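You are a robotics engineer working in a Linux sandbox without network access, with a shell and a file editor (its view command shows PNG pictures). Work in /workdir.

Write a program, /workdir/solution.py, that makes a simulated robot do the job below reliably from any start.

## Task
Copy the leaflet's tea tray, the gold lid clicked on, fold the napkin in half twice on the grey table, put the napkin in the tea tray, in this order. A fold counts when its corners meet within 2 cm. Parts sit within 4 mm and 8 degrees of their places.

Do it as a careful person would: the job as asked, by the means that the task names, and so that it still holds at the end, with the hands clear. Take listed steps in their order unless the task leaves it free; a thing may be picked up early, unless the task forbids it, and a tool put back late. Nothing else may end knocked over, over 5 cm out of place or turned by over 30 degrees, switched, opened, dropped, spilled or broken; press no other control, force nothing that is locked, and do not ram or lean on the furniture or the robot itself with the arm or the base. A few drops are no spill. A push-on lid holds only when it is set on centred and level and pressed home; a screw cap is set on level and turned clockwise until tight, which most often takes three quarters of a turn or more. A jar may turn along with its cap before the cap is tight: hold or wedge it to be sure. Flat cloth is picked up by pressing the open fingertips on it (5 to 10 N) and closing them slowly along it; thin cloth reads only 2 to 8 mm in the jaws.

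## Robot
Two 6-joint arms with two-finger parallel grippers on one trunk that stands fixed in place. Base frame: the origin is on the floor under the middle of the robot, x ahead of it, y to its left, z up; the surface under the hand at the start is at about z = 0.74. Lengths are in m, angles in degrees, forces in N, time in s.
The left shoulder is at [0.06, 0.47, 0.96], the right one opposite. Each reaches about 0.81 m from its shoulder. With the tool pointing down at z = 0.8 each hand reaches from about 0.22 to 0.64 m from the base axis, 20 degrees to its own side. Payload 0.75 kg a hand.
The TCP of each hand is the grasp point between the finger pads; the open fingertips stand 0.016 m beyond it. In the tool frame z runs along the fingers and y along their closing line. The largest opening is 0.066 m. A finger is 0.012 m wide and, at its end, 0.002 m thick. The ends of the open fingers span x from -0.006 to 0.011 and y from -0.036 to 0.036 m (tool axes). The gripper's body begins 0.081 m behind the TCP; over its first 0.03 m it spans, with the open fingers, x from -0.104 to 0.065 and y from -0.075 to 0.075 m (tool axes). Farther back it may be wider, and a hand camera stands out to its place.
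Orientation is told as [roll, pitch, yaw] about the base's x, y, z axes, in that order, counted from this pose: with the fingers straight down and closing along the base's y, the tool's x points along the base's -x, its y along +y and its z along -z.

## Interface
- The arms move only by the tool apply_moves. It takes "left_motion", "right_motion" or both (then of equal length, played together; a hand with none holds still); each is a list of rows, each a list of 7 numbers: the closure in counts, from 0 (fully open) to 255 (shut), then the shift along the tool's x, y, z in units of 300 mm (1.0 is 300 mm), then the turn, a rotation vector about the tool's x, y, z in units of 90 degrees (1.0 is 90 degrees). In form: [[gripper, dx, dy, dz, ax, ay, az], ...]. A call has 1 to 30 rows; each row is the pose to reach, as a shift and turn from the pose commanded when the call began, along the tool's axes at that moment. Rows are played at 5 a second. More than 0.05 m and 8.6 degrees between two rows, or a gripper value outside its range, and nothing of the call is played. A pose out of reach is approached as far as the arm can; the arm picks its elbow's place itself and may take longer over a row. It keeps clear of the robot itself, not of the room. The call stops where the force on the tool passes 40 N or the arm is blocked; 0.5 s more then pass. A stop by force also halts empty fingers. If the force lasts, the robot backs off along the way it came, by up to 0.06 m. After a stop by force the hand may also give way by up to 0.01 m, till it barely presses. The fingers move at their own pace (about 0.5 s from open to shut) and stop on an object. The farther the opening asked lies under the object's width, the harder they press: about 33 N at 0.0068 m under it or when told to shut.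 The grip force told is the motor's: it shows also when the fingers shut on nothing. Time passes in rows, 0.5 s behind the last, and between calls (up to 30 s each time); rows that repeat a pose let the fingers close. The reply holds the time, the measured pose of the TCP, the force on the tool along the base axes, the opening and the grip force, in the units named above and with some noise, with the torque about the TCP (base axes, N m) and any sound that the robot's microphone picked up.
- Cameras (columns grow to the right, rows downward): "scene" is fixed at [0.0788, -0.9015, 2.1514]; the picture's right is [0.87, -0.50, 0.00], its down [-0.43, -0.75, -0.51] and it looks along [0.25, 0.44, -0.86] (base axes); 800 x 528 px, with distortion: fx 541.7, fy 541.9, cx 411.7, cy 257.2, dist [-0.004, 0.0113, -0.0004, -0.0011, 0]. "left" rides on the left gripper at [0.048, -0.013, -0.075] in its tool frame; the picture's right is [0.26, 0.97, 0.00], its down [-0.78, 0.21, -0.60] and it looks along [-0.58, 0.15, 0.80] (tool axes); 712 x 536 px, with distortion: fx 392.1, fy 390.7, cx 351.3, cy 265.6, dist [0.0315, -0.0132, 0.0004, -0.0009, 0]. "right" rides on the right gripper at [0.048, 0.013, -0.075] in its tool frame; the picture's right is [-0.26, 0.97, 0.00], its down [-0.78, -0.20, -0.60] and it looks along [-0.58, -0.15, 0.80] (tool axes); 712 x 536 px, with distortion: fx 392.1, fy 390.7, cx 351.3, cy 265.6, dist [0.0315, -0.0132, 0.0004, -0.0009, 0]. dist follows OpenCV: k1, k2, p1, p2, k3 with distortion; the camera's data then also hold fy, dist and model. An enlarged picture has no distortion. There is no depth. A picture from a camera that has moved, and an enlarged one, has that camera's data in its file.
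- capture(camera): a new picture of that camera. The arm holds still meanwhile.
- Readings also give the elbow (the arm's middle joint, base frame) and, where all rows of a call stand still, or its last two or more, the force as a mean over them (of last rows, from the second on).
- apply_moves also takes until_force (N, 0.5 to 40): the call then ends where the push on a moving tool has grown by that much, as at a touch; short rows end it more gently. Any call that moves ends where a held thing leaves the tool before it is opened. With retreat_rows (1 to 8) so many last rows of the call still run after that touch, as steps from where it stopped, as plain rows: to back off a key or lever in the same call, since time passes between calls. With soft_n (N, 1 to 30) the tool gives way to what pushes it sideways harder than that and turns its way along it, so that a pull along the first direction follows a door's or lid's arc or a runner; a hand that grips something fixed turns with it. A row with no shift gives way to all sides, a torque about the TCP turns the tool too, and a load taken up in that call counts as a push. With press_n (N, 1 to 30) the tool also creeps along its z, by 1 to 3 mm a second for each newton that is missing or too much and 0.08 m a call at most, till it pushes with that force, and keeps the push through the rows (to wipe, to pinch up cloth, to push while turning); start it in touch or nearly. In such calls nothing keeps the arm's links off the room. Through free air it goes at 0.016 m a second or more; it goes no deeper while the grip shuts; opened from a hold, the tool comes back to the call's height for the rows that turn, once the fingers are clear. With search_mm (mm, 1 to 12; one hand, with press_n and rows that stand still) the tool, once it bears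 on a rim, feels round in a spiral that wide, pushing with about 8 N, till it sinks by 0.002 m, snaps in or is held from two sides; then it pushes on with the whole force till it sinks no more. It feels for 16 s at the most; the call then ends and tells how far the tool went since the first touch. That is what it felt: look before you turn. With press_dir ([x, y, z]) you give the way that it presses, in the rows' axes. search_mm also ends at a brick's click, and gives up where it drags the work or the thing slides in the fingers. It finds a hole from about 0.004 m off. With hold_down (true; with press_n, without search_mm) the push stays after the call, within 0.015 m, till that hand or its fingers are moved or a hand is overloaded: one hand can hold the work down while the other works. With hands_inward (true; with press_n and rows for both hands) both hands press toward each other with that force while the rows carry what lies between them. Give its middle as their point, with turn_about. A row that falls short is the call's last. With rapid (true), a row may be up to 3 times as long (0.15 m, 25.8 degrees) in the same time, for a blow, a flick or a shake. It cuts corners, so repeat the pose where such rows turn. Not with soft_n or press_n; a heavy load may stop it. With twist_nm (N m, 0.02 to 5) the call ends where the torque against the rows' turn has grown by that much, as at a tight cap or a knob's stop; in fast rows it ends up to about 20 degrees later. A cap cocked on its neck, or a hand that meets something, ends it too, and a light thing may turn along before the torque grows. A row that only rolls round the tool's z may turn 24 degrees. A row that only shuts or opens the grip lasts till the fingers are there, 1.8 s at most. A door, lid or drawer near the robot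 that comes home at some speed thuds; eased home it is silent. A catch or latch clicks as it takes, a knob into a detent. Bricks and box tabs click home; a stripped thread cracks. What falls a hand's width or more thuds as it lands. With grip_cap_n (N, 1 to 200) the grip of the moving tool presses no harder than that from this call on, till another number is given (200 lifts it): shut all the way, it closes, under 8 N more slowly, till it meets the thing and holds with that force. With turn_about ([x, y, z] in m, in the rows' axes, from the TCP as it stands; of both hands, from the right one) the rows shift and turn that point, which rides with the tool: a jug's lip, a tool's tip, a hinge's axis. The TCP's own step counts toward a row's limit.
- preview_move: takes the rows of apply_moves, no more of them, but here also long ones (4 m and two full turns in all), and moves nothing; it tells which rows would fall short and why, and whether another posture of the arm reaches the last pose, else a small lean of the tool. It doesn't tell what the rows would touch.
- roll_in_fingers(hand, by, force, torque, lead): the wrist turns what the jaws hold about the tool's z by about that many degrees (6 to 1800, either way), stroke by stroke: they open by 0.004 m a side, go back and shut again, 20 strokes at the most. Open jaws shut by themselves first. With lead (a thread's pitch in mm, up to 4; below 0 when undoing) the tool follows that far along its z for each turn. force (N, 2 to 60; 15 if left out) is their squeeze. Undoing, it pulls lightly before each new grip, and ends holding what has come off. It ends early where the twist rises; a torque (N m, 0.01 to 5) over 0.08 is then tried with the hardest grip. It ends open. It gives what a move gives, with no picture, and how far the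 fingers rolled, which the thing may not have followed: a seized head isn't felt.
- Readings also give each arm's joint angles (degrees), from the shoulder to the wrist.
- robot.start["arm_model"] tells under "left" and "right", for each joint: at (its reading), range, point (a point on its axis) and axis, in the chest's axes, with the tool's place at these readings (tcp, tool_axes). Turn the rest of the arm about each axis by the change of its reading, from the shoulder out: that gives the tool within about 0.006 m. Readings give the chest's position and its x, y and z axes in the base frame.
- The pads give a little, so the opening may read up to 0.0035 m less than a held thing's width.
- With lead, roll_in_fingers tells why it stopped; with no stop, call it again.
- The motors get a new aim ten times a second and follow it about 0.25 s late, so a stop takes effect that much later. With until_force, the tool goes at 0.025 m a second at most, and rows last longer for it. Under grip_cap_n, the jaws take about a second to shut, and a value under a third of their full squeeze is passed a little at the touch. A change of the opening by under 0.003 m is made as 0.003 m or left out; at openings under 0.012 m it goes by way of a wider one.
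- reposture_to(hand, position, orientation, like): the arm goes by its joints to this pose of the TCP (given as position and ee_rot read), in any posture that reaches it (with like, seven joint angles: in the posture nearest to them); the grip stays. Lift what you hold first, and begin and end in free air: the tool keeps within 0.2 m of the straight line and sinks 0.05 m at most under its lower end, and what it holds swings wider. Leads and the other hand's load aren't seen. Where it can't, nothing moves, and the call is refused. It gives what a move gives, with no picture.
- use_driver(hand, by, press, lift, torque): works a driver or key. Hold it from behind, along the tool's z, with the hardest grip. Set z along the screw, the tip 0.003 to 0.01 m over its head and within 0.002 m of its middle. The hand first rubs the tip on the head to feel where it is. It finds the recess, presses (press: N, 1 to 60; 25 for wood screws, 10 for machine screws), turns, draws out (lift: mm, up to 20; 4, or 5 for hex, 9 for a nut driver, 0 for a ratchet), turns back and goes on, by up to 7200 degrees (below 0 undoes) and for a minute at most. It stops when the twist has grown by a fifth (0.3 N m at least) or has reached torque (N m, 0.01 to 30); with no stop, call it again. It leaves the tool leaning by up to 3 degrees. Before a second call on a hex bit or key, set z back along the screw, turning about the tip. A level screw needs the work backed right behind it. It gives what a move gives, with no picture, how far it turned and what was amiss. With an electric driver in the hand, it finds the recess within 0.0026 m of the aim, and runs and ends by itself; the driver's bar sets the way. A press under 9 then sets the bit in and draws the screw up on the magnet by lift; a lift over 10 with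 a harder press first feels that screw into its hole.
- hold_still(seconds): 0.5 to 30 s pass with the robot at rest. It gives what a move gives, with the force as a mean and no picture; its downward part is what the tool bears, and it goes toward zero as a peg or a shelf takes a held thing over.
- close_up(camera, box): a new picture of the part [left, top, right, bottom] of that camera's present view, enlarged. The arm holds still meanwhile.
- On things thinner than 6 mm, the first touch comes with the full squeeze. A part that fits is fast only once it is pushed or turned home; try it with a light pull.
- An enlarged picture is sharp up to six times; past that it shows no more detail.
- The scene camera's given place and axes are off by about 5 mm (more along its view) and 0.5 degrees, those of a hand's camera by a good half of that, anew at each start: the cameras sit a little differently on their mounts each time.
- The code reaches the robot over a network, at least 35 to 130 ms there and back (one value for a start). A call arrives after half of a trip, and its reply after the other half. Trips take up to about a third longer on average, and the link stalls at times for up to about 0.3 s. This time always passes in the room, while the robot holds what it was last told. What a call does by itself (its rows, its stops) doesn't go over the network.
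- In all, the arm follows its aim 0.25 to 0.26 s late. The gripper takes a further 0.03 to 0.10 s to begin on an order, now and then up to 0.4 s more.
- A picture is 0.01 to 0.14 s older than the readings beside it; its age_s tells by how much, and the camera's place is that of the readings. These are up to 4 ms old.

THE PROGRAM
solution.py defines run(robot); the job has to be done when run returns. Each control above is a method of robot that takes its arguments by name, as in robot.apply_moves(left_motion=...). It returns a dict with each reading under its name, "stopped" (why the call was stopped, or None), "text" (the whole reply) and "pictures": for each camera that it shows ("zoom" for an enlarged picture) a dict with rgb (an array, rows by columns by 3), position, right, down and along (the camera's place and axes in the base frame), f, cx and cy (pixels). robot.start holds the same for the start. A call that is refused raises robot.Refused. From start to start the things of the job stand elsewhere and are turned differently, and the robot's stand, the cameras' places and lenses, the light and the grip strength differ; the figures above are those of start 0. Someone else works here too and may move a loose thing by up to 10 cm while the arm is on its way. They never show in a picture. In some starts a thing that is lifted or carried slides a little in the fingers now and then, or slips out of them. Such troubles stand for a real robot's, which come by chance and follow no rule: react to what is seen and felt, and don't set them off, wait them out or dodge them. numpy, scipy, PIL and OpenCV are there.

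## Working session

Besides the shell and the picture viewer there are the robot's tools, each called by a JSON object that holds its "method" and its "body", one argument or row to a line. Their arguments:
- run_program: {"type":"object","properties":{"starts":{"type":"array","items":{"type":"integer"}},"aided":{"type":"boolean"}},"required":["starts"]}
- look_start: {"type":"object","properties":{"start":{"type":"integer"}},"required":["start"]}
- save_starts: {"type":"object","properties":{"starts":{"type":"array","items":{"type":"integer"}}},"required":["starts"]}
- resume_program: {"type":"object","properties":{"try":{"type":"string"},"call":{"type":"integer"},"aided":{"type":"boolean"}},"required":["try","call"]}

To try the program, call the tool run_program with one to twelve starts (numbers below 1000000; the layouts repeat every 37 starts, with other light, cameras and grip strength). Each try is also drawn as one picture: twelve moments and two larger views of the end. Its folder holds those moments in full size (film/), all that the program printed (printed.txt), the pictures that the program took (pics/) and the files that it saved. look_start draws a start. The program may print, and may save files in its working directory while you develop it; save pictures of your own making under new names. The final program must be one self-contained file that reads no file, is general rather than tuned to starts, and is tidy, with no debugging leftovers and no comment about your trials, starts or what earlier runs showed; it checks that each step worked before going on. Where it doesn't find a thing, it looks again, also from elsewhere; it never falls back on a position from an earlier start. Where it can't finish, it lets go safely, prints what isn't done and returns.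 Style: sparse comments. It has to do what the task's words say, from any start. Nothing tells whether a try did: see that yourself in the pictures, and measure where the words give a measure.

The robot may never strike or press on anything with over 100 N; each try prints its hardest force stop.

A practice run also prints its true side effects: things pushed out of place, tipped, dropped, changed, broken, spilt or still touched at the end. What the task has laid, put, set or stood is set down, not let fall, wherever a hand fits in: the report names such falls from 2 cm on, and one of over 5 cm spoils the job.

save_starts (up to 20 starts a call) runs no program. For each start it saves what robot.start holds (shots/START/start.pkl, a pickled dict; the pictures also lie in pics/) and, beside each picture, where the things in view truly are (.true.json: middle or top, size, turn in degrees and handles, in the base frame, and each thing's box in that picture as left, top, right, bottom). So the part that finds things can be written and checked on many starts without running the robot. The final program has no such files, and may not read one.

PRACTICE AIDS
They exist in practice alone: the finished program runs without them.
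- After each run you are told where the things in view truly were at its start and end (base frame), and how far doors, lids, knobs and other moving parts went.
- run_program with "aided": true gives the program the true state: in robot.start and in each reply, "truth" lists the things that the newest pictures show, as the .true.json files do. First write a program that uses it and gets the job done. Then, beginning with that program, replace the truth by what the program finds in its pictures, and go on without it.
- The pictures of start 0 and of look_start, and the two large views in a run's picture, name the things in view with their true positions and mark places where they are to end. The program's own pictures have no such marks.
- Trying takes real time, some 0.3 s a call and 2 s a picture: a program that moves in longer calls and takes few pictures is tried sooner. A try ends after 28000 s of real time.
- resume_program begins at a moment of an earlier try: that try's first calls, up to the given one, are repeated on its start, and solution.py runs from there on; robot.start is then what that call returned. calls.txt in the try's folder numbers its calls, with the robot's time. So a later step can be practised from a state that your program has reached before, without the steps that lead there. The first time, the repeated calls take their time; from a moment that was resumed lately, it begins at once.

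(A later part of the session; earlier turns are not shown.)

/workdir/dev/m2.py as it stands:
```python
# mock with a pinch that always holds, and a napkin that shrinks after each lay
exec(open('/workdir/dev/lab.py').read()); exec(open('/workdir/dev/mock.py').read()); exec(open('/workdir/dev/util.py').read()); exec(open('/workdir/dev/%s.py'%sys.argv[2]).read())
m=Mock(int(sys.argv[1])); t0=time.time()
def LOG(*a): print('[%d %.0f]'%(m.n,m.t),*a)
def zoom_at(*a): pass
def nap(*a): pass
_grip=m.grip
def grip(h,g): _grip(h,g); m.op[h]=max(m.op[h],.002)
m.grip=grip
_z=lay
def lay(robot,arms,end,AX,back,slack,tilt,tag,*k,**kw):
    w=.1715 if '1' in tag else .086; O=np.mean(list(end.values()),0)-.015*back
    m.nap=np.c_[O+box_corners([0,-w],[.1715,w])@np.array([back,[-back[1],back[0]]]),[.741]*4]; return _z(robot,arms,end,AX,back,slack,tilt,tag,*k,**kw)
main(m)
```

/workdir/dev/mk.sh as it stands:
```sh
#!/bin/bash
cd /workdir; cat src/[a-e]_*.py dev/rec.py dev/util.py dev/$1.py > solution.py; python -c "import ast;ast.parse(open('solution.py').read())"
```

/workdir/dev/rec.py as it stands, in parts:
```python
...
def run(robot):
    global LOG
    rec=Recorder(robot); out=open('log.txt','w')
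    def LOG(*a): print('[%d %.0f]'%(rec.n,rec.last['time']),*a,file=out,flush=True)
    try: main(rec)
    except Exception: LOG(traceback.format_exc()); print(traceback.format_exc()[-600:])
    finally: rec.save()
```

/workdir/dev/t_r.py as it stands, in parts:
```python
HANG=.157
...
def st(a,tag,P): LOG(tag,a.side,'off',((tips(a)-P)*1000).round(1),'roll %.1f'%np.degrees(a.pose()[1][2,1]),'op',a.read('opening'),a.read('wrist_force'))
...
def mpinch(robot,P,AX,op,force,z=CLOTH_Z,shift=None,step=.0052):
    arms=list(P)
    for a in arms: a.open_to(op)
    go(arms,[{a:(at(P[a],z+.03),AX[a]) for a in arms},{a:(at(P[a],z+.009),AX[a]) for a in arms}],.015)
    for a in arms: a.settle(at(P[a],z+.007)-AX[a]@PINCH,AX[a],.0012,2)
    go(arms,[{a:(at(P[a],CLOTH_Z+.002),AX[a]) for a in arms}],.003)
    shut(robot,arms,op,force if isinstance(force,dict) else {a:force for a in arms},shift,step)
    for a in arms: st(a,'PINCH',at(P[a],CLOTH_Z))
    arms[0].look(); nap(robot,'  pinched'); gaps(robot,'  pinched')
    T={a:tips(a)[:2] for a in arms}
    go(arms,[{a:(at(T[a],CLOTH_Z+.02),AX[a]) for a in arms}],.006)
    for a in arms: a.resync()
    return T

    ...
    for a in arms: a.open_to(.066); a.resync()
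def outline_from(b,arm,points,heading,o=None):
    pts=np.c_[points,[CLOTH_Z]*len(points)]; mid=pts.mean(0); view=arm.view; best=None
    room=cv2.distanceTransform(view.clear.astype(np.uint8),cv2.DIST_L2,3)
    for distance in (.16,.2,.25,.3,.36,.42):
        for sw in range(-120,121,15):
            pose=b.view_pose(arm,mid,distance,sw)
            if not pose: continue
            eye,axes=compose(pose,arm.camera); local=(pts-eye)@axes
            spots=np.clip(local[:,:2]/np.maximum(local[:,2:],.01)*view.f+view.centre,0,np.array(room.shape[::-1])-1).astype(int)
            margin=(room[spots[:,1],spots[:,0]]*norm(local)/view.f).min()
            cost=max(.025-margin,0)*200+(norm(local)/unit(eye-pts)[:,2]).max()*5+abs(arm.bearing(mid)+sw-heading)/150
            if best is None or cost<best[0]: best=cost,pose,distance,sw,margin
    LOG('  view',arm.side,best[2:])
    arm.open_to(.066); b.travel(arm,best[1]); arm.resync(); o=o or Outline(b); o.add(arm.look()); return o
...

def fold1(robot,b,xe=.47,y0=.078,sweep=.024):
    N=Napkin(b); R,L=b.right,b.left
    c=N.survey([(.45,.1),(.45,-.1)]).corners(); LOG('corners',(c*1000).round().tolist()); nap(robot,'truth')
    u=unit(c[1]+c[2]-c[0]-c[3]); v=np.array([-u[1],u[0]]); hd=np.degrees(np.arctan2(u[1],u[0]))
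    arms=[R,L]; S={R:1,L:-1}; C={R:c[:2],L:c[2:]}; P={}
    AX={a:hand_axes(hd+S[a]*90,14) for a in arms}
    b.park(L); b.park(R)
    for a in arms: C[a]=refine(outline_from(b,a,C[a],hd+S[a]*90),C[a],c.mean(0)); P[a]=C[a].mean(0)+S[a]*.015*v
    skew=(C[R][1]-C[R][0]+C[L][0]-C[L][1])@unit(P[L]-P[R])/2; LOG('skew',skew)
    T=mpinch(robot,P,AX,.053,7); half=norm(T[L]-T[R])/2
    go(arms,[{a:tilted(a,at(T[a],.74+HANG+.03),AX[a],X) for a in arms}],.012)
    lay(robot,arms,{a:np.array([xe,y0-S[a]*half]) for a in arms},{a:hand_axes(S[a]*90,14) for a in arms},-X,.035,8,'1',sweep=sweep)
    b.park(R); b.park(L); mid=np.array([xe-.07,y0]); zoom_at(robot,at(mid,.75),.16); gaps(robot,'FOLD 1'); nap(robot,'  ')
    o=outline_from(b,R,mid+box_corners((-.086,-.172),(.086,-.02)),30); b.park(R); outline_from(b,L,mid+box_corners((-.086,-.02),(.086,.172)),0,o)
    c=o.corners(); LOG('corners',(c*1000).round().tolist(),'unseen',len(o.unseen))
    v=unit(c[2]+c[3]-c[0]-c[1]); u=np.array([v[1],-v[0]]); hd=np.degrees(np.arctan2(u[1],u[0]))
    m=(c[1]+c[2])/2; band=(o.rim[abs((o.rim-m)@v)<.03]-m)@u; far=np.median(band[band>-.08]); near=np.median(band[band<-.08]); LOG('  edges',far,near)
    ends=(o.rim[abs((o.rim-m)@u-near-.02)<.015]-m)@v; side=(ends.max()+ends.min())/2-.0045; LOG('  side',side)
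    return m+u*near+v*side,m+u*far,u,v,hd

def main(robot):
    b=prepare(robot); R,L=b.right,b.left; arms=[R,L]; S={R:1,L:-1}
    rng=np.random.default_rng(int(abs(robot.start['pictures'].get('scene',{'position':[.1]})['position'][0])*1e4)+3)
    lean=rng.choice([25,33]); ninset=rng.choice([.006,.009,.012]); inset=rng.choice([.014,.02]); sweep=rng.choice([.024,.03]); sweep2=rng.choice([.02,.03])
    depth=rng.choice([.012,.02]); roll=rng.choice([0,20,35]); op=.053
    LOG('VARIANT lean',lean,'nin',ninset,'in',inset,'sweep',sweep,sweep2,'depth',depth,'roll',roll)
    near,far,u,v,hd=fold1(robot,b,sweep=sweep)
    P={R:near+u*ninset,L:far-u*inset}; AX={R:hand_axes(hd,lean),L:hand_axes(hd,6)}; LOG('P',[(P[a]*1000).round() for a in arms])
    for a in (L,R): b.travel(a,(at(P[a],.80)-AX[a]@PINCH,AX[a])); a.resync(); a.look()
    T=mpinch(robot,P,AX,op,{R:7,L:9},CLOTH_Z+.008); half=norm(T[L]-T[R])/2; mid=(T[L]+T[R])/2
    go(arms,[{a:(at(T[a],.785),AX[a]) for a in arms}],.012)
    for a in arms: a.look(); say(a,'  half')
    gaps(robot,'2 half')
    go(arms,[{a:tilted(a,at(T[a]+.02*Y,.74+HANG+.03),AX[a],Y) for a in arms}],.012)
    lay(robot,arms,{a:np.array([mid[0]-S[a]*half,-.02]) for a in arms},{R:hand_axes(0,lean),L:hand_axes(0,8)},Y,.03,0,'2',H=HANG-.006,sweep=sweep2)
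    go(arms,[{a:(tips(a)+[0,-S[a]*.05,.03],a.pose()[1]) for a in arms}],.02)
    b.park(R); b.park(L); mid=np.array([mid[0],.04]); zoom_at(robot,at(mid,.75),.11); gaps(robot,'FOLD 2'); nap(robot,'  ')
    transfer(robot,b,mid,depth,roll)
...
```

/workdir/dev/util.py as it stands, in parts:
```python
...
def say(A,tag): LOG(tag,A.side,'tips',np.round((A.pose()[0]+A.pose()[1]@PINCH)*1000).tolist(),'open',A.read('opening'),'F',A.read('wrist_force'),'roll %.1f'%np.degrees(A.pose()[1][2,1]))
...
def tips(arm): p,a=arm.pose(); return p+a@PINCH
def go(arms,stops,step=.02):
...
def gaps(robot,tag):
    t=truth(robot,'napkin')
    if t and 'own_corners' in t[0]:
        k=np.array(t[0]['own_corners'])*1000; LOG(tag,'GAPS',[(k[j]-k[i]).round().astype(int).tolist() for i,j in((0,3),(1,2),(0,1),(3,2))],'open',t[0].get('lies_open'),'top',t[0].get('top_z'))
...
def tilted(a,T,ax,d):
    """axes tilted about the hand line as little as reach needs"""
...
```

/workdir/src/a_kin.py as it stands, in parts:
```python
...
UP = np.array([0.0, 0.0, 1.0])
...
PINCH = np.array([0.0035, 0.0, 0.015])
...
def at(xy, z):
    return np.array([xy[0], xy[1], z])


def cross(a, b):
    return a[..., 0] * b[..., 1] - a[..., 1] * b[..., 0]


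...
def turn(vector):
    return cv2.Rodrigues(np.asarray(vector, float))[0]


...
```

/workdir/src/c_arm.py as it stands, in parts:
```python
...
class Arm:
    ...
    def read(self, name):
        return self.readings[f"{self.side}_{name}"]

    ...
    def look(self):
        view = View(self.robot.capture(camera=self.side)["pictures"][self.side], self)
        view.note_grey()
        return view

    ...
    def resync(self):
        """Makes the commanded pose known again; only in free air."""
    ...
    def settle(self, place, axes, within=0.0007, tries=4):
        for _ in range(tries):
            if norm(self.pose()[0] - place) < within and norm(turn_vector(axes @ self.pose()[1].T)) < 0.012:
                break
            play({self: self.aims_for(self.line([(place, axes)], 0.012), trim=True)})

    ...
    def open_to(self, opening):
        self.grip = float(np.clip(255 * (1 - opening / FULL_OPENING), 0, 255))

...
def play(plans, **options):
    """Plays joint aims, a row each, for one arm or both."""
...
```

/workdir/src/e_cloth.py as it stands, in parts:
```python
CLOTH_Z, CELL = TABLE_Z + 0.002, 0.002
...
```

```bash
cd /workdir; for s in 12 49 86 123 160 197 234 271; do echo == $s; grep -E "VARIANT|PINCH|GAPS|STOP|SHORT|skew" runs/024_start$s/log.txt | sed 's/ open [0-9.]* top/ top/; s/\[[0-9]* [0-9]*\] //' | cut -c1-120 | grep -v "3 rim\|3 laid\|2 half" | tail -n +6; grep VARIANT runs/024_start$s/log.txt; done
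```

```text
== 12
1 laid GAPS [[6, -7, 0], [5, -8, 0], [-13, -343, 0], [-14, -344, 0]] top 0.768
FOLD 1 GAPS [[6, -7, 0], [5, -8, 0], [-13, -343, 0], [-14, -344, 0]] top 0.755
PINCH right off [1.3 2.3 2.2] roll 0.6 op 0.0041 [0.8, 1.6, 10.0]
PINCH left off [-1.8 -1.5  0.2] roll -0.2 op 0.0055 [0.7, -1.4, 14.8]
  pinched GAPS [[1, -10, -1], [7, -12, -1], [-17, -300, 0], [-11, -302, 0]] top 0.775
2 hang GAPS [[2, -19, 8], [10, -1, -20], [-18, -40, 26], [-10, -22, -2]] top 0.918
2 laid GAPS [[0, -16, 0], [9, 2, 0], [-11, -53, 0], [-2, -35, 0]] top 0.776
FOLD 2 GAPS [[-1, -19, 0], [10, 1, 0], [-12, -55, 0], [-1, -35, 0]] top 0.765
PINCH 3 right tips [420.0, -43.0, 743.0] open 0.0 F [-3.1, -4.7, 3.8] roll -0.5
3 pinched GAPS [[2, -14, 0], [9, 1, 0], [-8, -50, 0], [-1, -35, 0]] top 0.762
3 half GAPS [[1, -15, 0], [10, 0, 0], [-10, -50, 0], [-1, -35, 0]] top 0.762
END GAPS [[1, -15, 0], [10, 0, 0], [-10, -50, 0], [-1, -35, 0]] top 0.762
[15 28] VARIANT lean 25 nin 0.012 in 0.014 sweep 0.03 0.03 depth 0.012 roll 0
== 49
1 laid GAPS [[21, -27, -1], [3, -6, 0], [-8, -344, 0], [-26, -323, 1]] top 0.765
FOLD 1 GAPS [[21, -27, -1], [4, -6, 0], [-8, -344, 0], [-25, -323, 1]] top 0.756
PINCH right off [1.2 3.6 9.9] roll 0.6 op 0.0022 [-0.2, -3.6, 10.3]
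PINCH left off [ 2.3 -1.4  1.8] roll -0.2 op 0.0081 [-1.0, -0.1, 12.7]
  pinched GAPS [[17, -28, 0], [7, -13, -1], [-16, -297, 1], [-26, -282, 0]] top 0.776
2 hang GAPS [[15, -37, 14], [12, -7, -19], [-20, -49, 19], [-23, -19, -14]] top 0.915
2 laid GAPS [[8, -32, 0], [7, 1, 0], [-12, -53, 0], [-13, -20, 0]] top 0.775
FOLD 2 GAPS [[9, -33, 0], [8, 1, 0], [-12, -54, 0], [-13, -20, 0]] top 0.765
PINCH 3 right tips [403.0, -36.0, 750.0] open 0.0022 F [-3.4, -8.0, 9.1] roll 32.6
3 pinched GAPS [[9, -33, 0], [8, 1, 0], [-11, -53, 0], [-12, -19, 0]] top 0.766
3 half GAPS [[11, -31, 0], [7, 1, 0], [-9, -51, 0], [-13, -19, 0]] top 0.772
END GAPS [[-3, -10, -4], [8, 29, 0], [-5, -41, -4], [6, -2, 0]] top 0.773
[15 30] VARIANT lean 33 nin 0.012 in 0.014 sweep 0.03 0.02 depth 0.012 roll 35
== 86
1 laid GAPS [[3, -9, -1], [4, -8, -1], [-3, -344, 0], [-2, -343, 0]] top 0.769
FOLD 1 GAPS [[3, -9, -1], [4, -9, -1], [-3, -344, 0], [-2, -344, 0]] top 0.754
   call 63 STOPPED stopped in row 7 (left hand): the held thing left the tool; the commanded pose is now the measured on
PINCH right off [3.4 3.5 3.4] roll 0.3 op 0.0014 [-1.0, -0.9, 12.7]
PINCH left off [ 0.8 -1.9  0.2] roll -0.3 op 0.0071 [0.6, -1.5, 17.7]
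  pinched GAPS [[-2, -21, 0], [1, -2, 0], [6, -299, 0], [9, -280, 0]] top 0.773
2 hang GAPS [[113, 37, 0], [89, -60, 7], [17, -42, 0], [-7, -139, 7]] top 0.916
2 laid GAPS [[121, 37, 0], [64, -5, -1], [43, -63, 0], [-14, -105, -1]] top 0.786
FOLD 2 GAPS [[120, 39, 0], [64, -4, -1], [45, -64, 0], [-11, -107, -1]] top 0.785
PINCH 3 right tips [421.0, -22.0, 743.0] open 0.0017 F [-3.0, -5.5, 6.0] roll 19.4
3 pinched GAPS [[122, 42, 0], [64, -6, 0], [48, -58, 0], [-10, -106, 0]] top 0.785
3 half GAPS [[128, 52, 0], [64, -7, 0], [53, -49, 0], [-11, -108, 0]] top 0.791
END GAPS [[135, 74, -2], [121, 68, 0], [12, -3, -15], [-2, -9, -13]] top 0.788
[15 28] VARIANT lean 33 nin 0.012 in 0.014 sweep 0.03 0.02 depth 0.02 roll 20
== 123
1 laid GAPS [[4, -9, -1], [6, -8, -1], [-8, -344, 0], [-6, -343, 0]] top 0.768
FOLD 1 GAPS [[4, -9, -1], [6, -9, -1], [-8, -343, 0], [-6, -343, 0]] top 0.754
PINCH right off [2.9 2.4 3.3] roll 0.2 op 0.0027 [0.5, 2.8, 12.9]
PINCH left off [-2.7 -0.4 -0.4] roll -0.0 op 0.005 [-0.6, 0.0, 13.4]
  pinched GAPS [[6, -4, 0], [7, -16, -1], [-4, -289, 1], [-3, -301, 0]] top 0.775
2 hang GAPS [[6, -1, -3], [11, 0, -24], [-3, -50, 17], [2, -49, -4]] top 0.918
2 laid GAPS [[7, -4, 0], [7, 1, 0], [5, -45, 0], [5, -40, 0]] top 0.775
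FOLD 2 GAPS [[9, -3, 0], [7, 1, 0], [8, -43, 0], [6, -39, 0]] top 0.771
PINCH 3 right tips [406.0, -52.0, 742.0] open 0.0 F [-6.7, -11.5, 11.2] roll 18.9
3 pinched GAPS [[9, -3, 0], [7, 1, 0], [8, -43, 0], [6, -39, 0]] top 0.765
3 half GAPS [[9, -3, 0], [7, 2, 0], [7, -44, 0], [5, -39, 0]] top 0.766
END GAPS [[9, -3, 0], [7, 2, 0], [7, -44, 0], [5, -39, 0]] top 0.766
[17 34] VARIANT lean 33 nin 0.009 in 0.014 sweep 0.024 0.03 depth 0.012 roll 20
== 160
1 laid GAPS [[7, -7, 0], [6, -7, 0], [-8, -344, 0], [-9, -344, 0]] top 0.767
FOLD 1 GAPS [[7, -7, 0], [6, -7, 0], [-7, -344, 0], [-8, -344, 0]] top 0.756
   call 67 STOPPED stopped in row 5 (left hand): the held thing left the tool; the commanded pose is now the measured on
PINCH right off [2.1 2.4 2.5] roll 0.1 op 0.0032 [0.7, 2.7, 14.8]
PINCH left off [ 0.5 -1.5 -0.1] roll -0.1 op 0.0047 [0.9, -0.7, 16.8]
  pinched GAPS [[1, -12, 0], [9, -14, -1], [-23, -300, 1], [-15, -302, 0]] top 0.765
2 hang GAPS [[-6, -15, 8], [12, -6, -21], [-10, -30, 27], [8, -21, -2]] top 0.919
2 laid GAPS [[-5, -17, 0], [-16, 58, 0], [22, -110, 0], [11, -35, 0]] top 0.775
FOLD 2 GAPS [[-5, -19, 0], [-16, 58, 0], [22, -111, 0], [11, -34, 0]] top 0.768
PINCH 3 right tips [405.0, -36.0, 746.0] open 0.0022 F [-3.3, -4.5, 6.0] roll 19.6
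3 pinched GAPS [[-2, -13, 0], [-19, 59, 0], [30, -105, 0], [13, -33, 0]] top 0.768
3 half GAPS [[-1, -13, 0], [-22, 58, 0], [34, -103, 0], [13, -32, 0]] top 0.787
END GAPS [[2, -8, 0], [2, 30, 1], [17, -39, -1], [17, -1, 0]] top 0.772
[21 45] VARIANT lean 25 nin 0.012 in 0.02 sweep 0.03 0.02 depth 0.012 roll 20
== 197
1 laid GAPS [[5, -10, 0], [7, -9, 0], [-11, -344, 0], [-9, -343, 0]] top 0.768
FOLD 1 GAPS [[6, -10, 0], [7, -9, 0], [-10, -344, 0], [-9, -343, 0]] top 0.756
PINCH right off [0.7 2.  2.7] roll -0.1 op 0.0053 [-1.0, -1.7, 11.8]
PINCH left off [-2.  -0.8 -0.3] roll -0.1 op 0.0068 [2.2, -2.0, 12.6]
  pinched GAPS [[2, -12, 0], [8, -12, -1], [-18, -301, 1], [-12, -301, 0]] top 0.779
2 hang GAPS [[4, -16, 6], [13, -1, -27], [-17, -43, 28], [-8, -28, -5]] top 0.916
2 laid GAPS [[1, -14, 0], [10, 2, 0], [-9, -51, 0], [0, -35, 0]] top 0.776
FOLD 2 GAPS [[2, -14, 0], [10, 2, 0], [-8, -51, 0], [0, -35, 0]] top 0.765
PINCH 3 right tips [406.0, -34.0, 743.0] open 0.0015 F [-3.1, -6.0, 3.9] roll -0.3
3 pinched GAPS [[3, -14, 0], [10, 2, 0], [-6, -51, 0], [1, -35, 0]] top 0.765
3 half GAPS [[3, -11, 0], [11, 2, 0], [-6, -48, 0], [2, -35, 0]] top 0.791
END GAPS [[6, -7, -1], [10, 36, 0], [-2, -43, -1], [2, 0, 0]] top 0.769
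[15 29] VARIANT lean 33 nin 0.009 in 0.014 sweep 0.024 0.03 depth 0.012 roll 0
== 234
1 laid GAPS [[5, -9, 0], [8, -9, 0], [-5, -344, 0], [-2, -344, 0]] top 0.769
FOLD 1 GAPS [[5, -9, 0], [8, -9, 0], [-5, -344, 0], [-2, -344, 0]] top 0.757
PINCH right off [-0.4  1.2  1.8] roll 0.4 op 0.0067 [0.1, -0.9, 10.5]
PINCH left off [ 0.2 -1.6  0.7] roll -0.3 op 0.0055 [-0.8, 1.8, 13.6]
  pinched GAPS [[5, -7, 0], [11, -15, 0], [-5, -293, 0], [1, -301, 0]] top 0.764
2 hang GAPS [[3, -12, 7], [17, -4, -27], [-11, -31, 34], [3, -23, 0]] top 0.921
2 laid GAPS [[-1, -14, 0], [12, 2, 0], [-4, -59, 0], [9, -43, 0]] top 0.777
FOLD 2 GAPS [[-2, -14, 0], [13, 2, 0], [-7, -59, 0], [8, -43, 0]] top 0.769
PINCH 3 right tips [418.0, -43.0, 743.0] open 0.0019 F [-2.7, -4.4, 4.1] roll 0.1
3 pinched GAPS [[0, -14, 0], [13, 2, 0], [-3, -54, 0], [10, -38, 0]] top 0.771
3 half GAPS [[3, -8, 0], [13, 2, 0], [0, -48, 0], [10, -38, 0]] top 0.793
END GAPS [[7, -3, 0], [20, 34, 0], [-2, -40, 0], [11, -3, 0]] top 0.773
[15 27] VARIANT lean 25 nin 0.009 in 0.02 sweep 0.03 0.02 depth 0.012 roll 0
== 271
1 laid GAPS [[2, -8, -1], [4, -9, -1], [-8, -343, 0], [-6, -344, 0]] top 0.769
FOLD 1 GAPS [[2, -8, -1], [4, -9, -1], [-8, -343, 0], [-6, -344, 0]] top 0.755
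PINCH right off [-0.8  3.3  1.8] roll 0.2 op 0.0 [-0.4, 0.4, 10.7]
PINCH left off [ 0.1 -2.4 -0.4] roll -0.2 op 0.0028 [1.0, -1.2, 15.4]
  pinched GAPS [[-3, -10, 0], [12, -15, -1], [18, -320, 1], [33, -325, 0]] top 0.783
2 hang GAPS [[-11, -1, -3], [66, -36, 0], [-40, -59, -3], [37, -94, 0]] top 0.918
2 laid GAPS [[-6, 2, -3], [72, -23, -1], [-42, -93, -2], [36, -118, 0]] top 0.795
FOLD 2 GAPS [[-6, 2, -1], [71, -24, -1], [-42, -93, 0], [35, -119, 0]] top 0.794
PINCH 3 right tips [423.0, -13.0, 743.0] open 0.002 F [-4.0, -5.9, 5.6] roll 19.1
3 pinched GAPS [[16, 7, -1], [72, -24, -1], [-29, -88, 0], [27, -119, 0]] top 0.793
3 half GAPS [[17, 8, 0], [72, -24, -1], [-28, -88, 1], [27, -120, 0]] top 0.796
END GAPS [[31, 38, -4], [49, 45, 0], [5, -10, -4], [23, -3, 0]] top 0.787
[15 28] VARIANT lean 25 nin 0.009 in 0.02 sweep 0.024 0.03 depth 0.012 roll 20
```

```bash
cd /workdir; python dev/pk.py dev/n027.jpg 4 480 - 024_197:50-200
```

```text
24
```

View /workdir/dev/n027.jpg

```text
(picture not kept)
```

```bash
cd /workdir; for s in 12 49 123 160 197 234; do echo == $s; grep -A4 "2 hang" runs/024_start$s/log.txt | cut -c1-150; grep -A1 "FOLD 2" runs/024_start$s/log.txt | tail -1|cut -c1-150; done; python dev/pk.py dev/n028.jpg 4 480 - 024_12:60-90:z 024_49:60-90:z 024_123:60-90:z 024_160:60-92:z 024_234:60-90:z 024_86:60-92:z 024_271:60-90:z 024_49:45-52:z
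```

```text
== 12
[69 137] 2 hang GAPS [[2, -19, 8], [10, -1, -20], [-18, -40, 26], [-10, -22, -2]] open 0.09 top 0.918
[69 137]    [[332, 184, 741], [314, 144, 767], [324, 143, 747], [334, 165, 749]] 0.09 0.918 {}
[69 137]    tilted right -15
[69 137]    tilted right -3
[69 137]    tilted left 12
[78 155]    [[334, 144, 741], [322, 89, 741], [332, 90, 741], [333, 125, 741]] 0.28 0.765 {}
== 49
[72 138] 2 hang GAPS [[15, -37, 14], [12, -7, -19], [-20, -49, 19], [-23, -19, -14]] open 0.11 top 0.915
[72 138]    [[334, 201, 741], [314, 152, 760], [326, 145, 741], [349, 164, 755]] 0.11 0.915 {}
[72 138]    tilted right -12
[72 138]    tilted left 12
[74 143]   laid right tips [327.0, -18.0, 762.0] open 0.0022 F [2.3, 5.0, -0.5] roll 0.5
[81 159]    [[326, 140, 741], [314, 86, 741], [322, 87, 741], [335, 107, 741]] 0.27 0.765 {}
== 123
[73 142] 2 hang GAPS [[6, -1, -3], [11, 0, -24], [-3, -50, 17], [2, -49, -4]] open 0.12 top 0.918
[73 142]    [[314, 194, 751], [311, 144, 768], [322, 144, 744], [320, 193, 748]] 0.12 0.918 {}
[73 142]    tilted right -12
[73 142]    tilted left 12
[75 148]   laid right tips [327.0, -20.0, 759.0] open 0.0022 F [3.2, 5.3, -2.5] roll 0.3
[82 159]    [[305, 126, 741], [313, 83, 741], [320, 84, 741], [314, 123, 741]] 0.28 0.771 {}
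== 160
[79 153] 2 hang GAPS [[-6, -15, 8], [12, -6, -21], [-10, -30, 27], [8, -21, -2]] open 0.11 top 0.919
[79 153]    [[324, 181, 741], [314, 151, 768], [326, 145, 747], [318, 166, 749]] 0.11 0.919 {}
[79 153]    tilted right -15
[79 153]    tilted right -3
[79 153]    tilted left 12
[88 169]    [[327, 140, 741], [349, 29, 741], [333, 87, 741], [322, 121, 741]] 0.28 0.768 {}
== 197
[72 140] 2 hang GAPS [[4, -16, 6], [13, -1, -27], [-17, -43, 28], [-8, -28, -5]] open 0.1 top 0.916
[72 140]    [[326, 187, 741], [309, 144, 769], [322, 143, 742], [330, 171, 747]] 0.1 0.916 {}
[72 140]    tilted right -12
[72 140]    tilted left 12
[74 145]   laid right tips [326.0, -21.0, 757.0] open 0.0019 F [1.3, 4.8, -2.1] roll -0.1
[81 157]    [[323, 140, 741], [315, 89, 741], [325, 91, 741], [325, 126, 741]] 0.28 0.765 {}
== 234
[72 135] 2 hang GAPS [[3, -12, 7], [17, -4, -27], [-11, -31, 34], [3, -23, 0]] open 0.1 top 0.921
[72 135]    [[323, 170, 741], [312, 139, 775], [329, 135, 748], [326, 158, 748]] 0.1 0.921 {}
[72 135]    tilted right -15
[72 135]    tilted right -3
[72 135]    tilted left 12
[81 152]    [[326, 136, 741], [319, 77, 741], [332, 79, 741], [324, 122, 741]] 0.29 0.769 {}
16
```

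View /workdir/dev/n028.jpg

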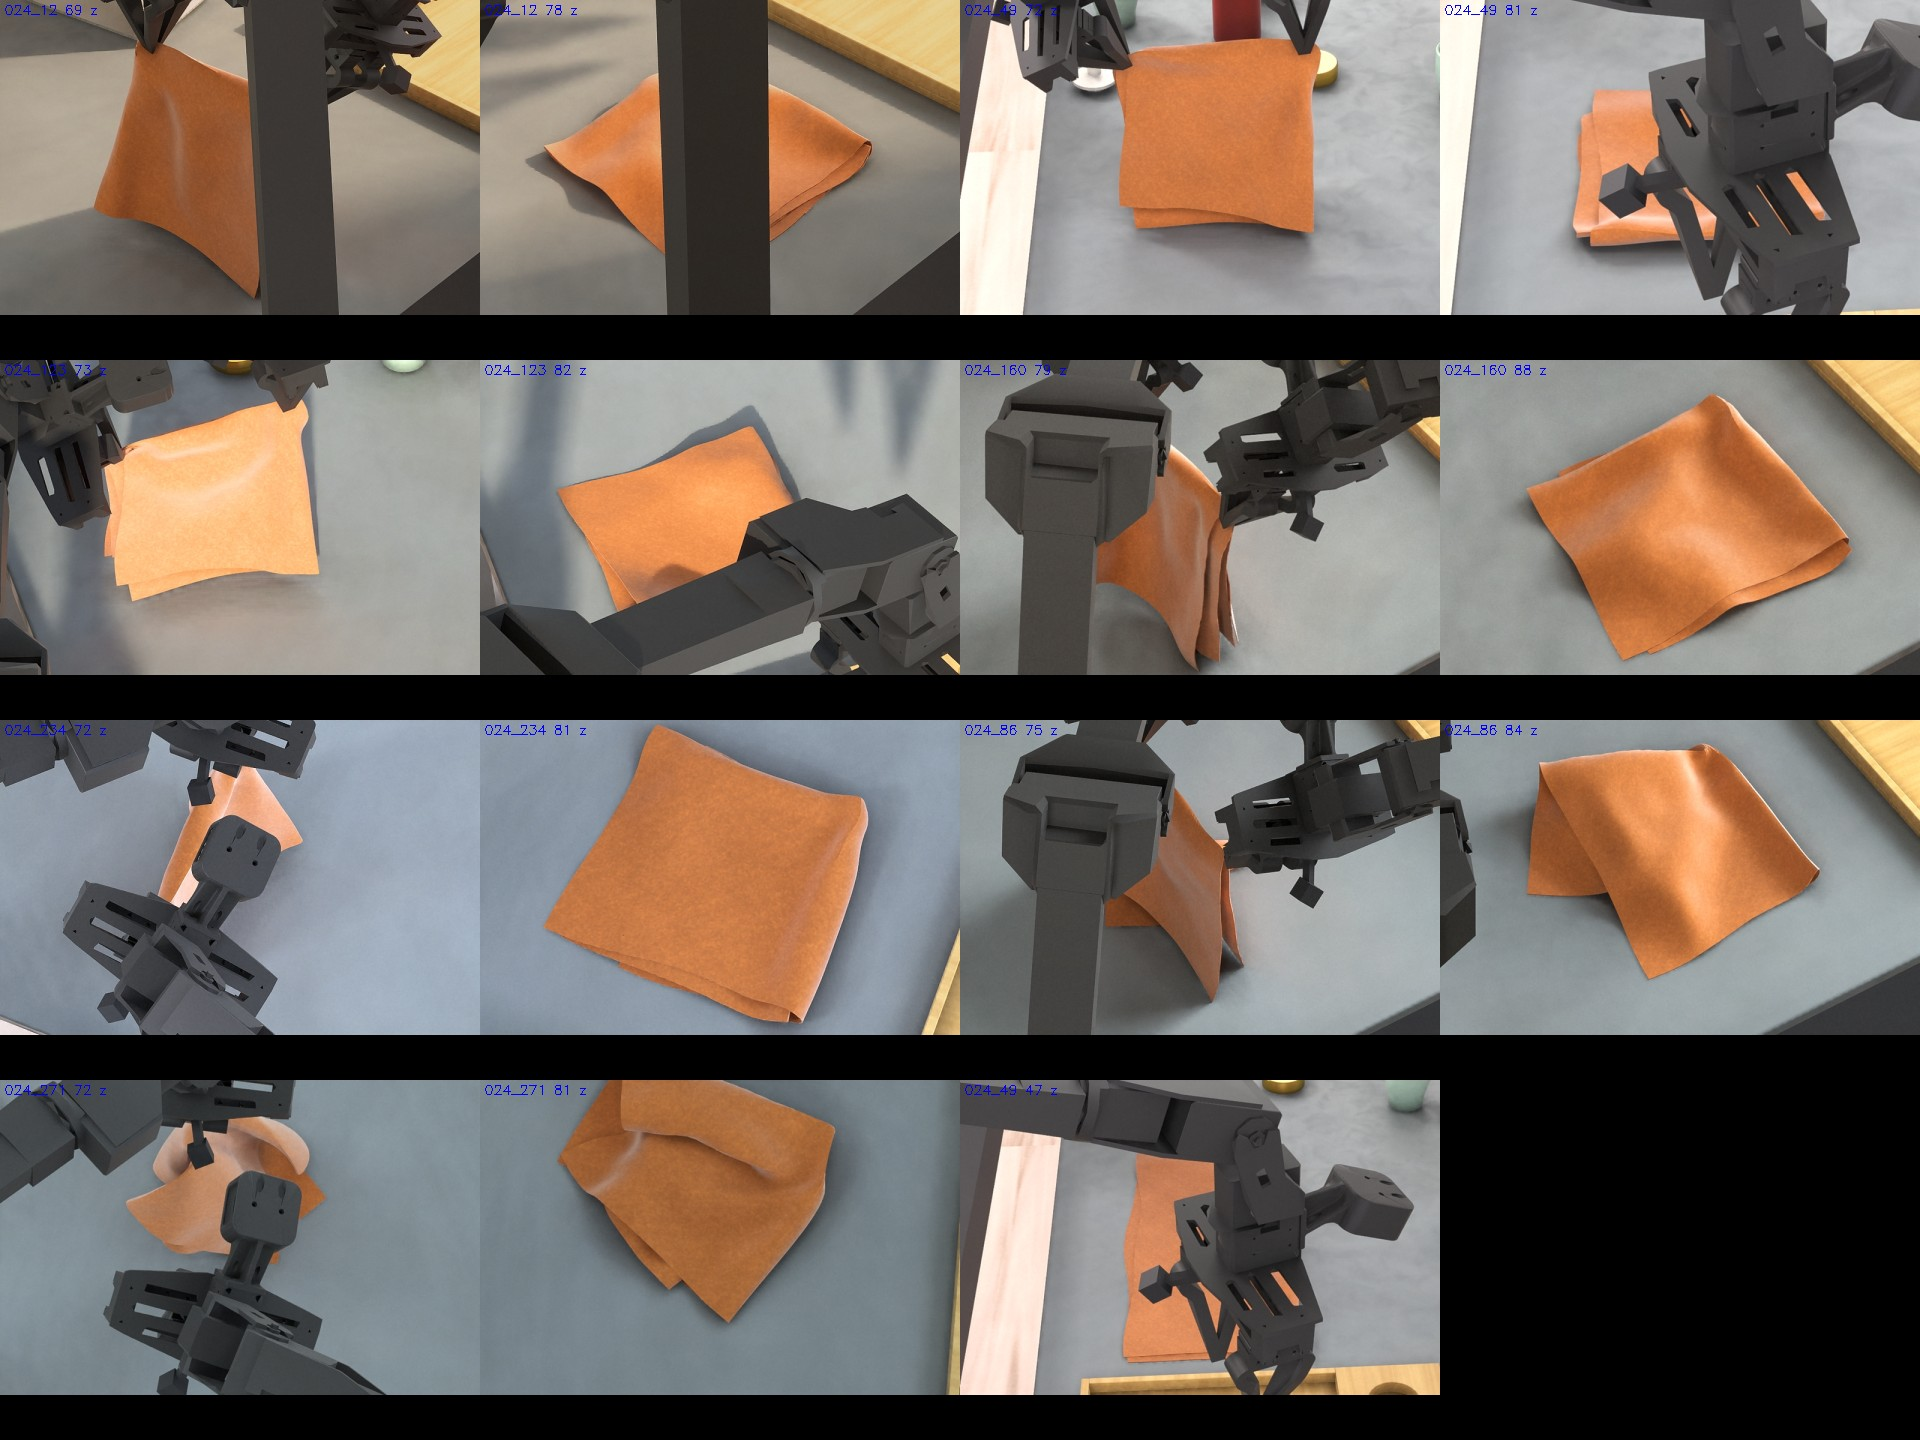

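```bash
cd /workdir; python - <<'E'
import pickle,re,subprocess
specs=[]
for s in (12,49,86,123,160,197,234,271):
    t=open(f'runs/024_start{s}/log.txt').read()
    n=[int(x) for x in re.findall(r'\[(\d+) \d+\]   pinched GAPS',t)][1]
    p=int(re.findall(r'\[(\d+) \d+\] P \[',t)[0])
    specs.append(f'024_{s}:{p+1}-{n+4}:r'); print(s,re.findall(r'P \[array.*',t),re.findall(r'edges.*',t),re.findall(r' side.*',t),re.findall(r'FOLD 1.*\n(.*)',t))
subprocess.run(['python','dev/pk.py','dev/n029.jpg','6','320','156,0,556,300']+specs)
E
grep -h -E "VARIANT|FOLD 1" runs/02[01]_start*/log.txt | cut -c1-130 | head -50
```

```text
24
12 ['P [array([332.,  76.]), array([474.,  74.])]'] ['edges -0.005011385439535653 -0.17311712240717753'] [' side -0.00031846949281575786'] ['[47 96]    [[330, 254, 741], [317, -89, 741], [322, -97, 741], [336, 247, 741]] 0.53 0.755 {}']
49 ['P [array([324.,  76.]), array([468.,  75.])]'] ['edges -0.0049998087641201965 -0.17515073512511797'] [' side 0.0028379117546883563'] ['[47 99]    [[323, 253, 741], [315, -91, 741], [319, -97, 741], [344, 226, 740]] 0.52 0.756 {}']
86 ['P [array([327.,  73.]), array([470.,  74.])]'] ['edges -0.007996582335634946 -0.1772809569262695'] [' side 0.0029997186671196123'] ['[47 103]    [[323, 252, 742], [320, -92, 742], [324, -101, 741], [326, 243, 741]] 0.53 0.754 {}']
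123 ['P [array([323.,  75.]), array([470.,  76.])]'] ['edges -0.006005745260175315 -0.17589757709913661'] [' side 0.00040050100099992426'] ['[50 104]    [[322, 255, 742], [314, -88, 742], [320, -97, 741], [326, 246, 741]] 0.53 0.754 {}']
160 ['P [array([328.,  75.]), array([465.,  73.])]'] ['edges -0.005999899183376725 -0.174962277490903'] [' side 0.003392621003060291'] ['[52 107]    [[321, 252, 741], [314, -92, 741], [320, -99, 741], [328, 245, 741]] 0.53 0.756 {}']
197 ['P [array([325.,  75.]), array([470.,  73.])]'] ['edges -0.004164304047330047 -0.1725001017906051'] [' side -0.0016598974521396205'] ['[47 96]    [[324, 254, 741], [314, -90, 741], [321, -99, 741], [330, 244, 741]] 0.53 0.756 {}']
234 ['P [array([327.,  72.]), array([466.,  75.])]'] ['edges -0.004022291510835734 -0.17209327458279164'] [' side 0.00017123679819439509'] ['[49 95]    [[324, 251, 741], [319, -93, 741], [327, -102, 741], [329, 242, 741]] 0.53 0.757 {}']
271 ['P [array([323.,  76.]), array([464.,  76.])]'] ['edges -0.008008487736613213 -0.17793153071932624'] [' side 0.0018721874227977013'] ['[48 98]    [[324, 255, 742], [316, -88, 742], [320, -97, 741], [326, 247, 741]] 0.53 0.755 {}']
[55 98] FOLD 1 GAPS [[7, -10, 1], [-2, -11, 0], [1, -343, 0], [-8, -344, -1]] open 0.55 top 0.757
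[58 106] FOLD 1 GAPS [[8, -8, 1], [11, -8, 0], [-17, -343, 0], [-14, -343, -1]] open 0.54 top 0.758
[58 103] FOLD 1 GAPS [[8, -21, 1], [-19, -18, 0], [-4, -344, 0], [-31, -341, -1]] open 0.53 top 0.761
[56 96] FOLD 1 GAPS [[14, -29, 0], [-25, -26, 0], [-1, -344, 0], [-40, -341, 0]] open 0.54 top 0.757
[55 96] FOLD 1 GAPS [[9, -7, 1], [14, -7, 0], [-17, -343, 0], [-12, -343, -1]] open 0.54 top 0.757
    b.park(R); b.park(L); mid=np.array([xe+.07,y0]); zoom_at(robot,at(mid,.75),.16); gaps(robot,'FOLD 1'); nap(robot,'  ')
[54 98] FOLD 1 GAPS [[6, -14, 1], [1, -4, 0], [-57, -340, 0], [-62, -330, -1]] open 0.51 top 0.769
[57 102] FOLD 1 GAPS [[5, -10, 1], [-1, -9, 0], [-4, -344, 0], [-10, -343, -1]] open 0.54 top 0.757
[52 95] FOLD 1 GAPS [[5, -7, 1], [3, -7, 1], [-6, -344, 0], [-8, -344, 0]] open 0.54 top 0.756
[52 103] FOLD 1 GAPS [[9, -11, 1], [1, -11, 0], [1, -344, 0], [-7, -344, -1]] open 0.54 top 0.756
[52 101] FOLD 1 GAPS [[9, -11, 1], [0, -11, 0], [3, -344, 0], [-6, -344, -1]] open 0.55 top 0.757
[51 97] FOLD 1 GAPS [[5, -9, 1], [1, -9, 1], [-6, -344, 0], [-10, -344, 0]] open 0.53 top 0.756
[53 98] FOLD 1 GAPS [[5, -9, 1], [1, -10, 0], [-6, -343, 0], [-10, -344, -1]] open 0.53 top 0.756
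[51 96] FOLD 1 GAPS [[5, -8, 1], [1, -8, 1], [-3, -344, 0], [-7, -344, 0]] open 0.52 top 0.756
[51 99] FOLD 1 GAPS [[3, -9, 1], [1, -9, 0], [-3, -344, 0], [-5, -344, -1]] open 0.54 top 0.757
[53 100] FOLD 1 GAPS [[5, -9, 1], [0, -8, 0], [-3, -344, 0], [-8, -343, -1]] open 0.53 top 0.756
```

View /workdir/dev/n029.jpg

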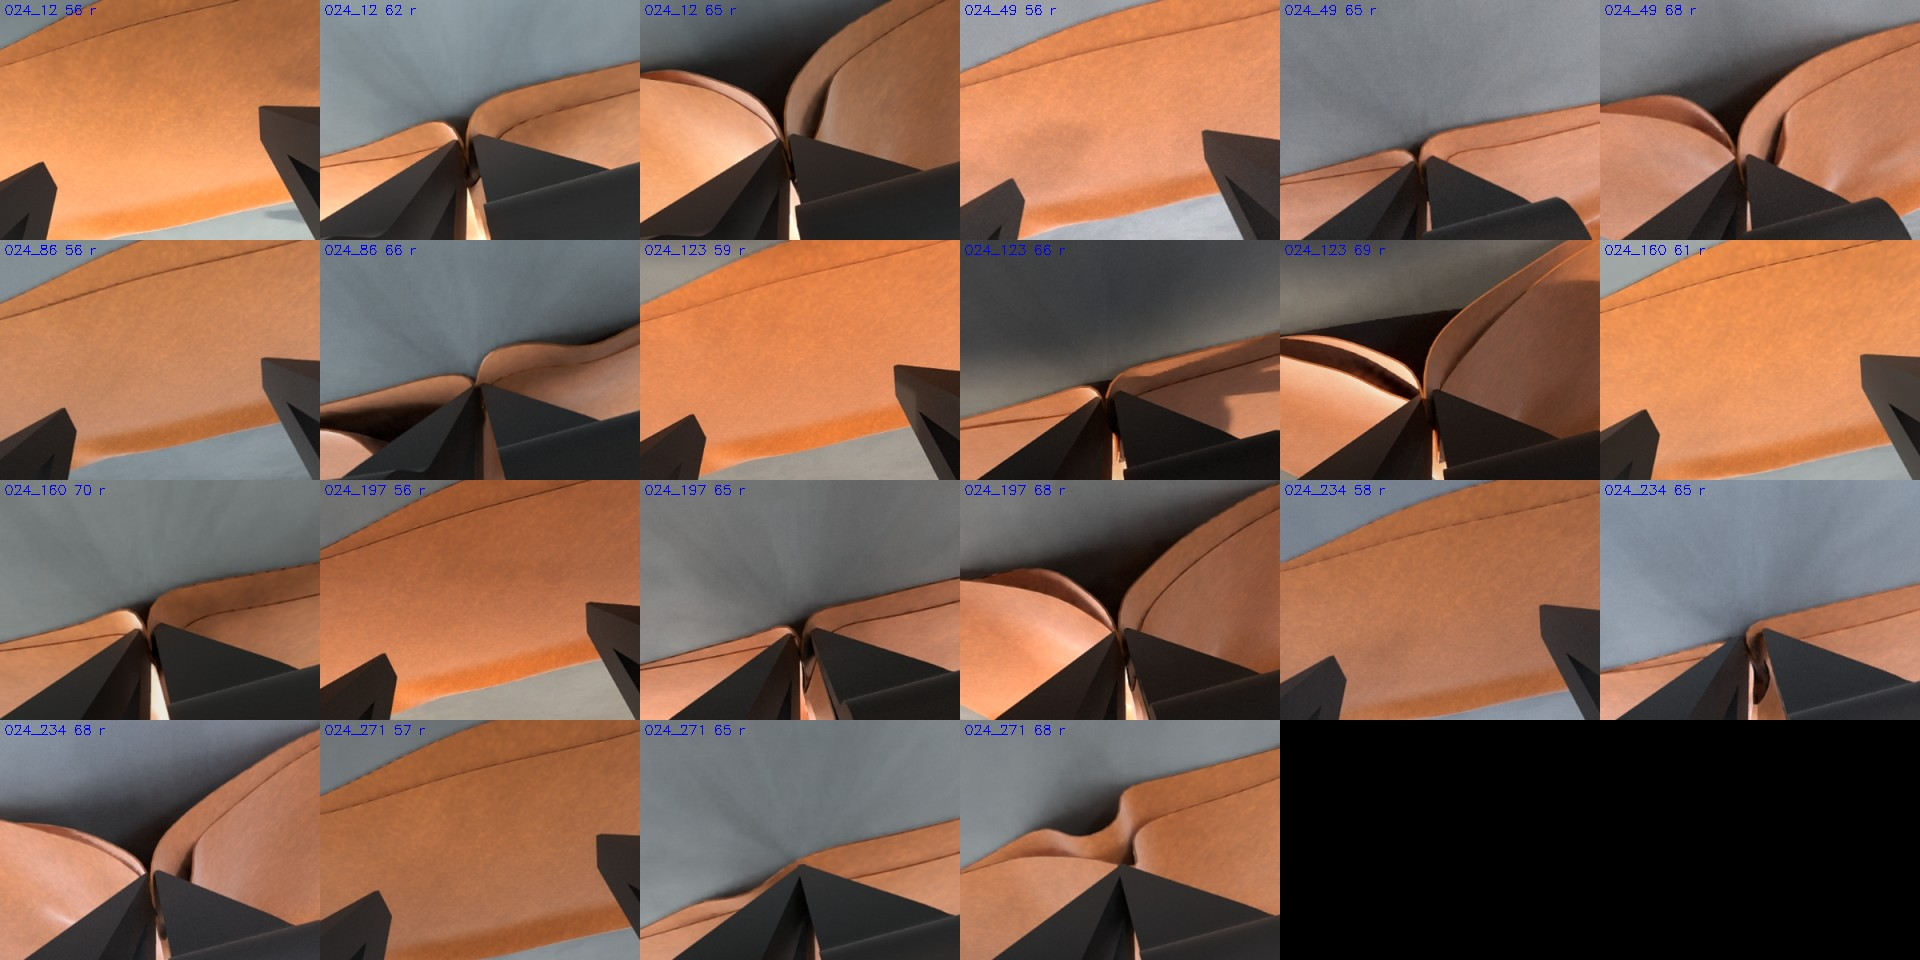

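```bash
cd /workdir; python - <<'E'
s=open('dev/t_r.py').read()
a=s.index('def lay('); b=s.index('def outline_from')
s=s[:a]+'''def lay(robot,arms,end,AX,back,slack,tilt,tag,H=HANG,sweep=.024,ops=()):
    n=np.cross(at(back,0),UP); L=H+slack
    def one(a,s,z,t=0): return tilted(a,at(end[a]+(L-s)*back,a.floor+z),turn(n*np.radians(t))@AX[a],back)
    def pose(s,z,t=0): return {a:one(a,s,z,t) for a in arms}
    go(arms,[pose(0,H+.025),pose(0,H+.01)],.012)
    if tag=='2':
        zoom_at(robot,at(end[arms[0]]+.15*back+.07*X,.82),.13); gaps(robot,tag+' hang'); nap(robot,'  ')
    else: arms[0].look(); nap(robot,'  1 hang')
    for a in arms: say(a,'  hang')
    go(arms,[pose(.03,H-.002),pose(.06,H-.014),pose(.095,H-.04),pose(.135,H-.085,tilt/2),pose(L,.014+.004*(tag=='2'),tilt)],.012)
    for a in arms[:1+(tag=='2')]: a.look(); say(a,'  laid')
    gaps(robot,tag+' laid')
    for a in arms: a.open_to(.018)
    play({a:[a.aim] for a in arms})
    go(arms,[pose(L+sweep,.018+.006*(tag=='2'),tilt),pose(L+sweep+.004,.04)],.008)
    for a in arms: a.open_to(.066); a.resync()
    for a,kind,s0,z,d in ops:
        a.open_to(.04); t=20; lift=.02*np.sin(np.radians(t)); fw=.02*np.cos(np.radians(t))
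        f=lambda s,z:{a:one(a,L+s+fw,z+lift,t)}
        go([a],[f(s0,.025)],.012); T,ax=f(s0,.02)[a]; a.settle(T-ax@PINCH,ax,.001,2)
        go([a],[f(s0,z)],.004); a.look(); say(a,'  down'); gaps(robot,'  down')
        if d: go([a],[f(s0+d,z)],.003); a.look(); say(a,'  pushed'); gaps(robot,'  pushed')
        go([a],[f(s0+d,.04)],.006); a.look(); gaps(robot,'OP %s %s %s %s %s'%(a.side,kind,s0,z,d))
    for a in arms: a.open_to(.066); a.resync()
'''+s[b:]
s=s.replace("    for a in arms: st(a,'PINCH',at(P[a],CLOTH_Z))","    for a in arms: st(a,'PINCH',at(P[a],CLOTH_Z)); a.floor=tips(a)[2]-.001-.005*abs(AX[a][2,0])")
s=s.replace("def fold1(robot,b,xe=.47,y0=.078,sweep=.024):","def fold1(robot,b,xe=.47,y0=.078,ops=(),centre=0):")
s=s.replace("-X,.035,8,'1',sweep=sweep)","-X,.035,8,'1',ops=ops)").replace("/2-.0045; LOG","/2+centre; LOG")
a=s.index("    rng=np.random"); b=s.index("    P={R:near+u*ninset")
s=s[:a]+'''    rng=np.random.default_rng(int(abs(robot.start['pictures'].get('scene',{'position':[.1]})['position'][0])*1e4)+5)
    lean=33; ninset=rng.choice([.006,.009]); inset=.016; centre=rng.choice([-.003,0,.003]); sweep2=.02
    depth=rng.choice([.014,.02]); roll=rng.choice([0,12]); op=.053
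    k=rng.integers(4); ops=[(R,'iron',rng.choice([-.004,.004]),.001,0)]
    if k>=1: ops.append((R,'push',rng.choice([-.018,-.012]),rng.choice([.006,.008]),rng.choice([.007,.011])))
    if k==0 or k==3: ops.append((L,'iron',0,.001,0))
    LOG('VARIANT nin',ninset,'centre',centre,'depth',depth,'roll',roll,[(o[0].side,*map(str,o[1:])) for o in ops])
    near,far,u,v,hd=fold1(robot,b,ops=ops,centre=centre)
'''+s[b:]
s=s.replace("Y,.03,0,'2',H=HANG-.006,sweep=sweep2)","Y,.028,0,'2',H=.164,sweep=sweep2)").replace("np.array([mid[0]-S[a]*half,-.02])","np.array([mid[0]-S[a]*half,-.028])")
s=s.replace("tilted(a,at(T[a]+.02*Y,.74+HANG+.03)","tilted(a,at(T[a]+.02*Y,.74+HANG+.035)")
open('dev/t_s.py','w').write(s)
E
python dev/m2.py 49 t_s 2>&1 | tail -42 | cut -c1-150 | grep -v "corner\|view"; dev/mk.sh t_s
```

```text
[28 45] skew -0.0032312765119303644
[34 63] PINCH right off [-8.5 -8.9 -1. ] roll 1.6 op 0.002 [0, 0, 0]
[34 63] PINCH left off [-5.   2.8 -1.1] roll -1.2 op 0.002 [0, 0, 0]
[39 83]   hang right tips [278.0, -83.0, 906.0] open 0.002 F [0, 0, 0] roll 0.0
[39 83]   hang left tips [278.0, 239.0, 906.0] open 0.002 F [0, 0, 0] roll 0.0
[41 94]   laid right tips [470.0, -83.0, 753.0] open 0.002 F [0, 0, 0] roll 8.0
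[43 101]    tilted right 3
[44 103]    tilted right 3
[45 104]    tilted right 6
[47 106]   down right tips [485.0, -83.0, 747.0] open 0.04 F [0, 0, 0] roll 13.9
[47 106]    tilted right 3
[51 111]    tilted right 3
[53 113]   down right tips [471.0, -83.0, 754.0] open 0.04 F [0, 0, 0] roll 16.8
[53 113]    tilted right 6
[55 115]   pushed right tips [482.0, -83.0, 754.0] open 0.04 F [0, 0, 0] roll 13.9
[55 115]    tilted right 3
[64 133]   edges 0.0020029325132834676 -0.16802280267086336
[64 133]   side -0.0054352835844327626
[64 133] P [array([322.,  75.]), array([470.,  80.])]
[74 156] PINCH right off [ -4.8 -10.7   0.4] roll -2.2 op 0.002 [0, 0, 0]
[74 156] PINCH left off [-7.7  6.3 -2.1] roll 1.4 op 0.002 [0, 0, 0]
[78 162]   half right tips [317.0, 64.0, 785.0] open 0.002 F [0, 0, 0] roll -0.0
[79 162]   half left tips [462.0, 86.0, 785.0] open 0.002 F [0, 0, 0] roll 0.0
[80 170]    tilted right -24
[80 170]    tilted right -24
[81 175]   hang right tips [316.0, 164.0, 913.0] open 0.002 F [0, 0, 0] roll 23.3
[81 175]   hang left tips [463.0, 164.0, 912.0] open 0.002 F [0, 0, 0] roll 0.0
[81 175]    tilted right -15
[81 175]    tilted right -3
[81 175]    tilted left 12
[83 186]   laid right tips [316.0, -28.0, 757.0] open 0.002 F [0, 0, 0] roll -0.0
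[84 186]   laid left tips [463.0, -28.0, 756.0] open 0.002 F [0, 0, 0] roll -11.9
[85 188]    tilted left 18
[85 188]    tilted left 18
[99 218] PINCH 3 right tips [386.0, -31.0, 741.0] open 0.002 F [0, 0, 0] roll 10.9
[103 222]   half right tips [388.0, -34.0, 780.0] open 0.002 F [0, 0, 0] roll 11.9
```

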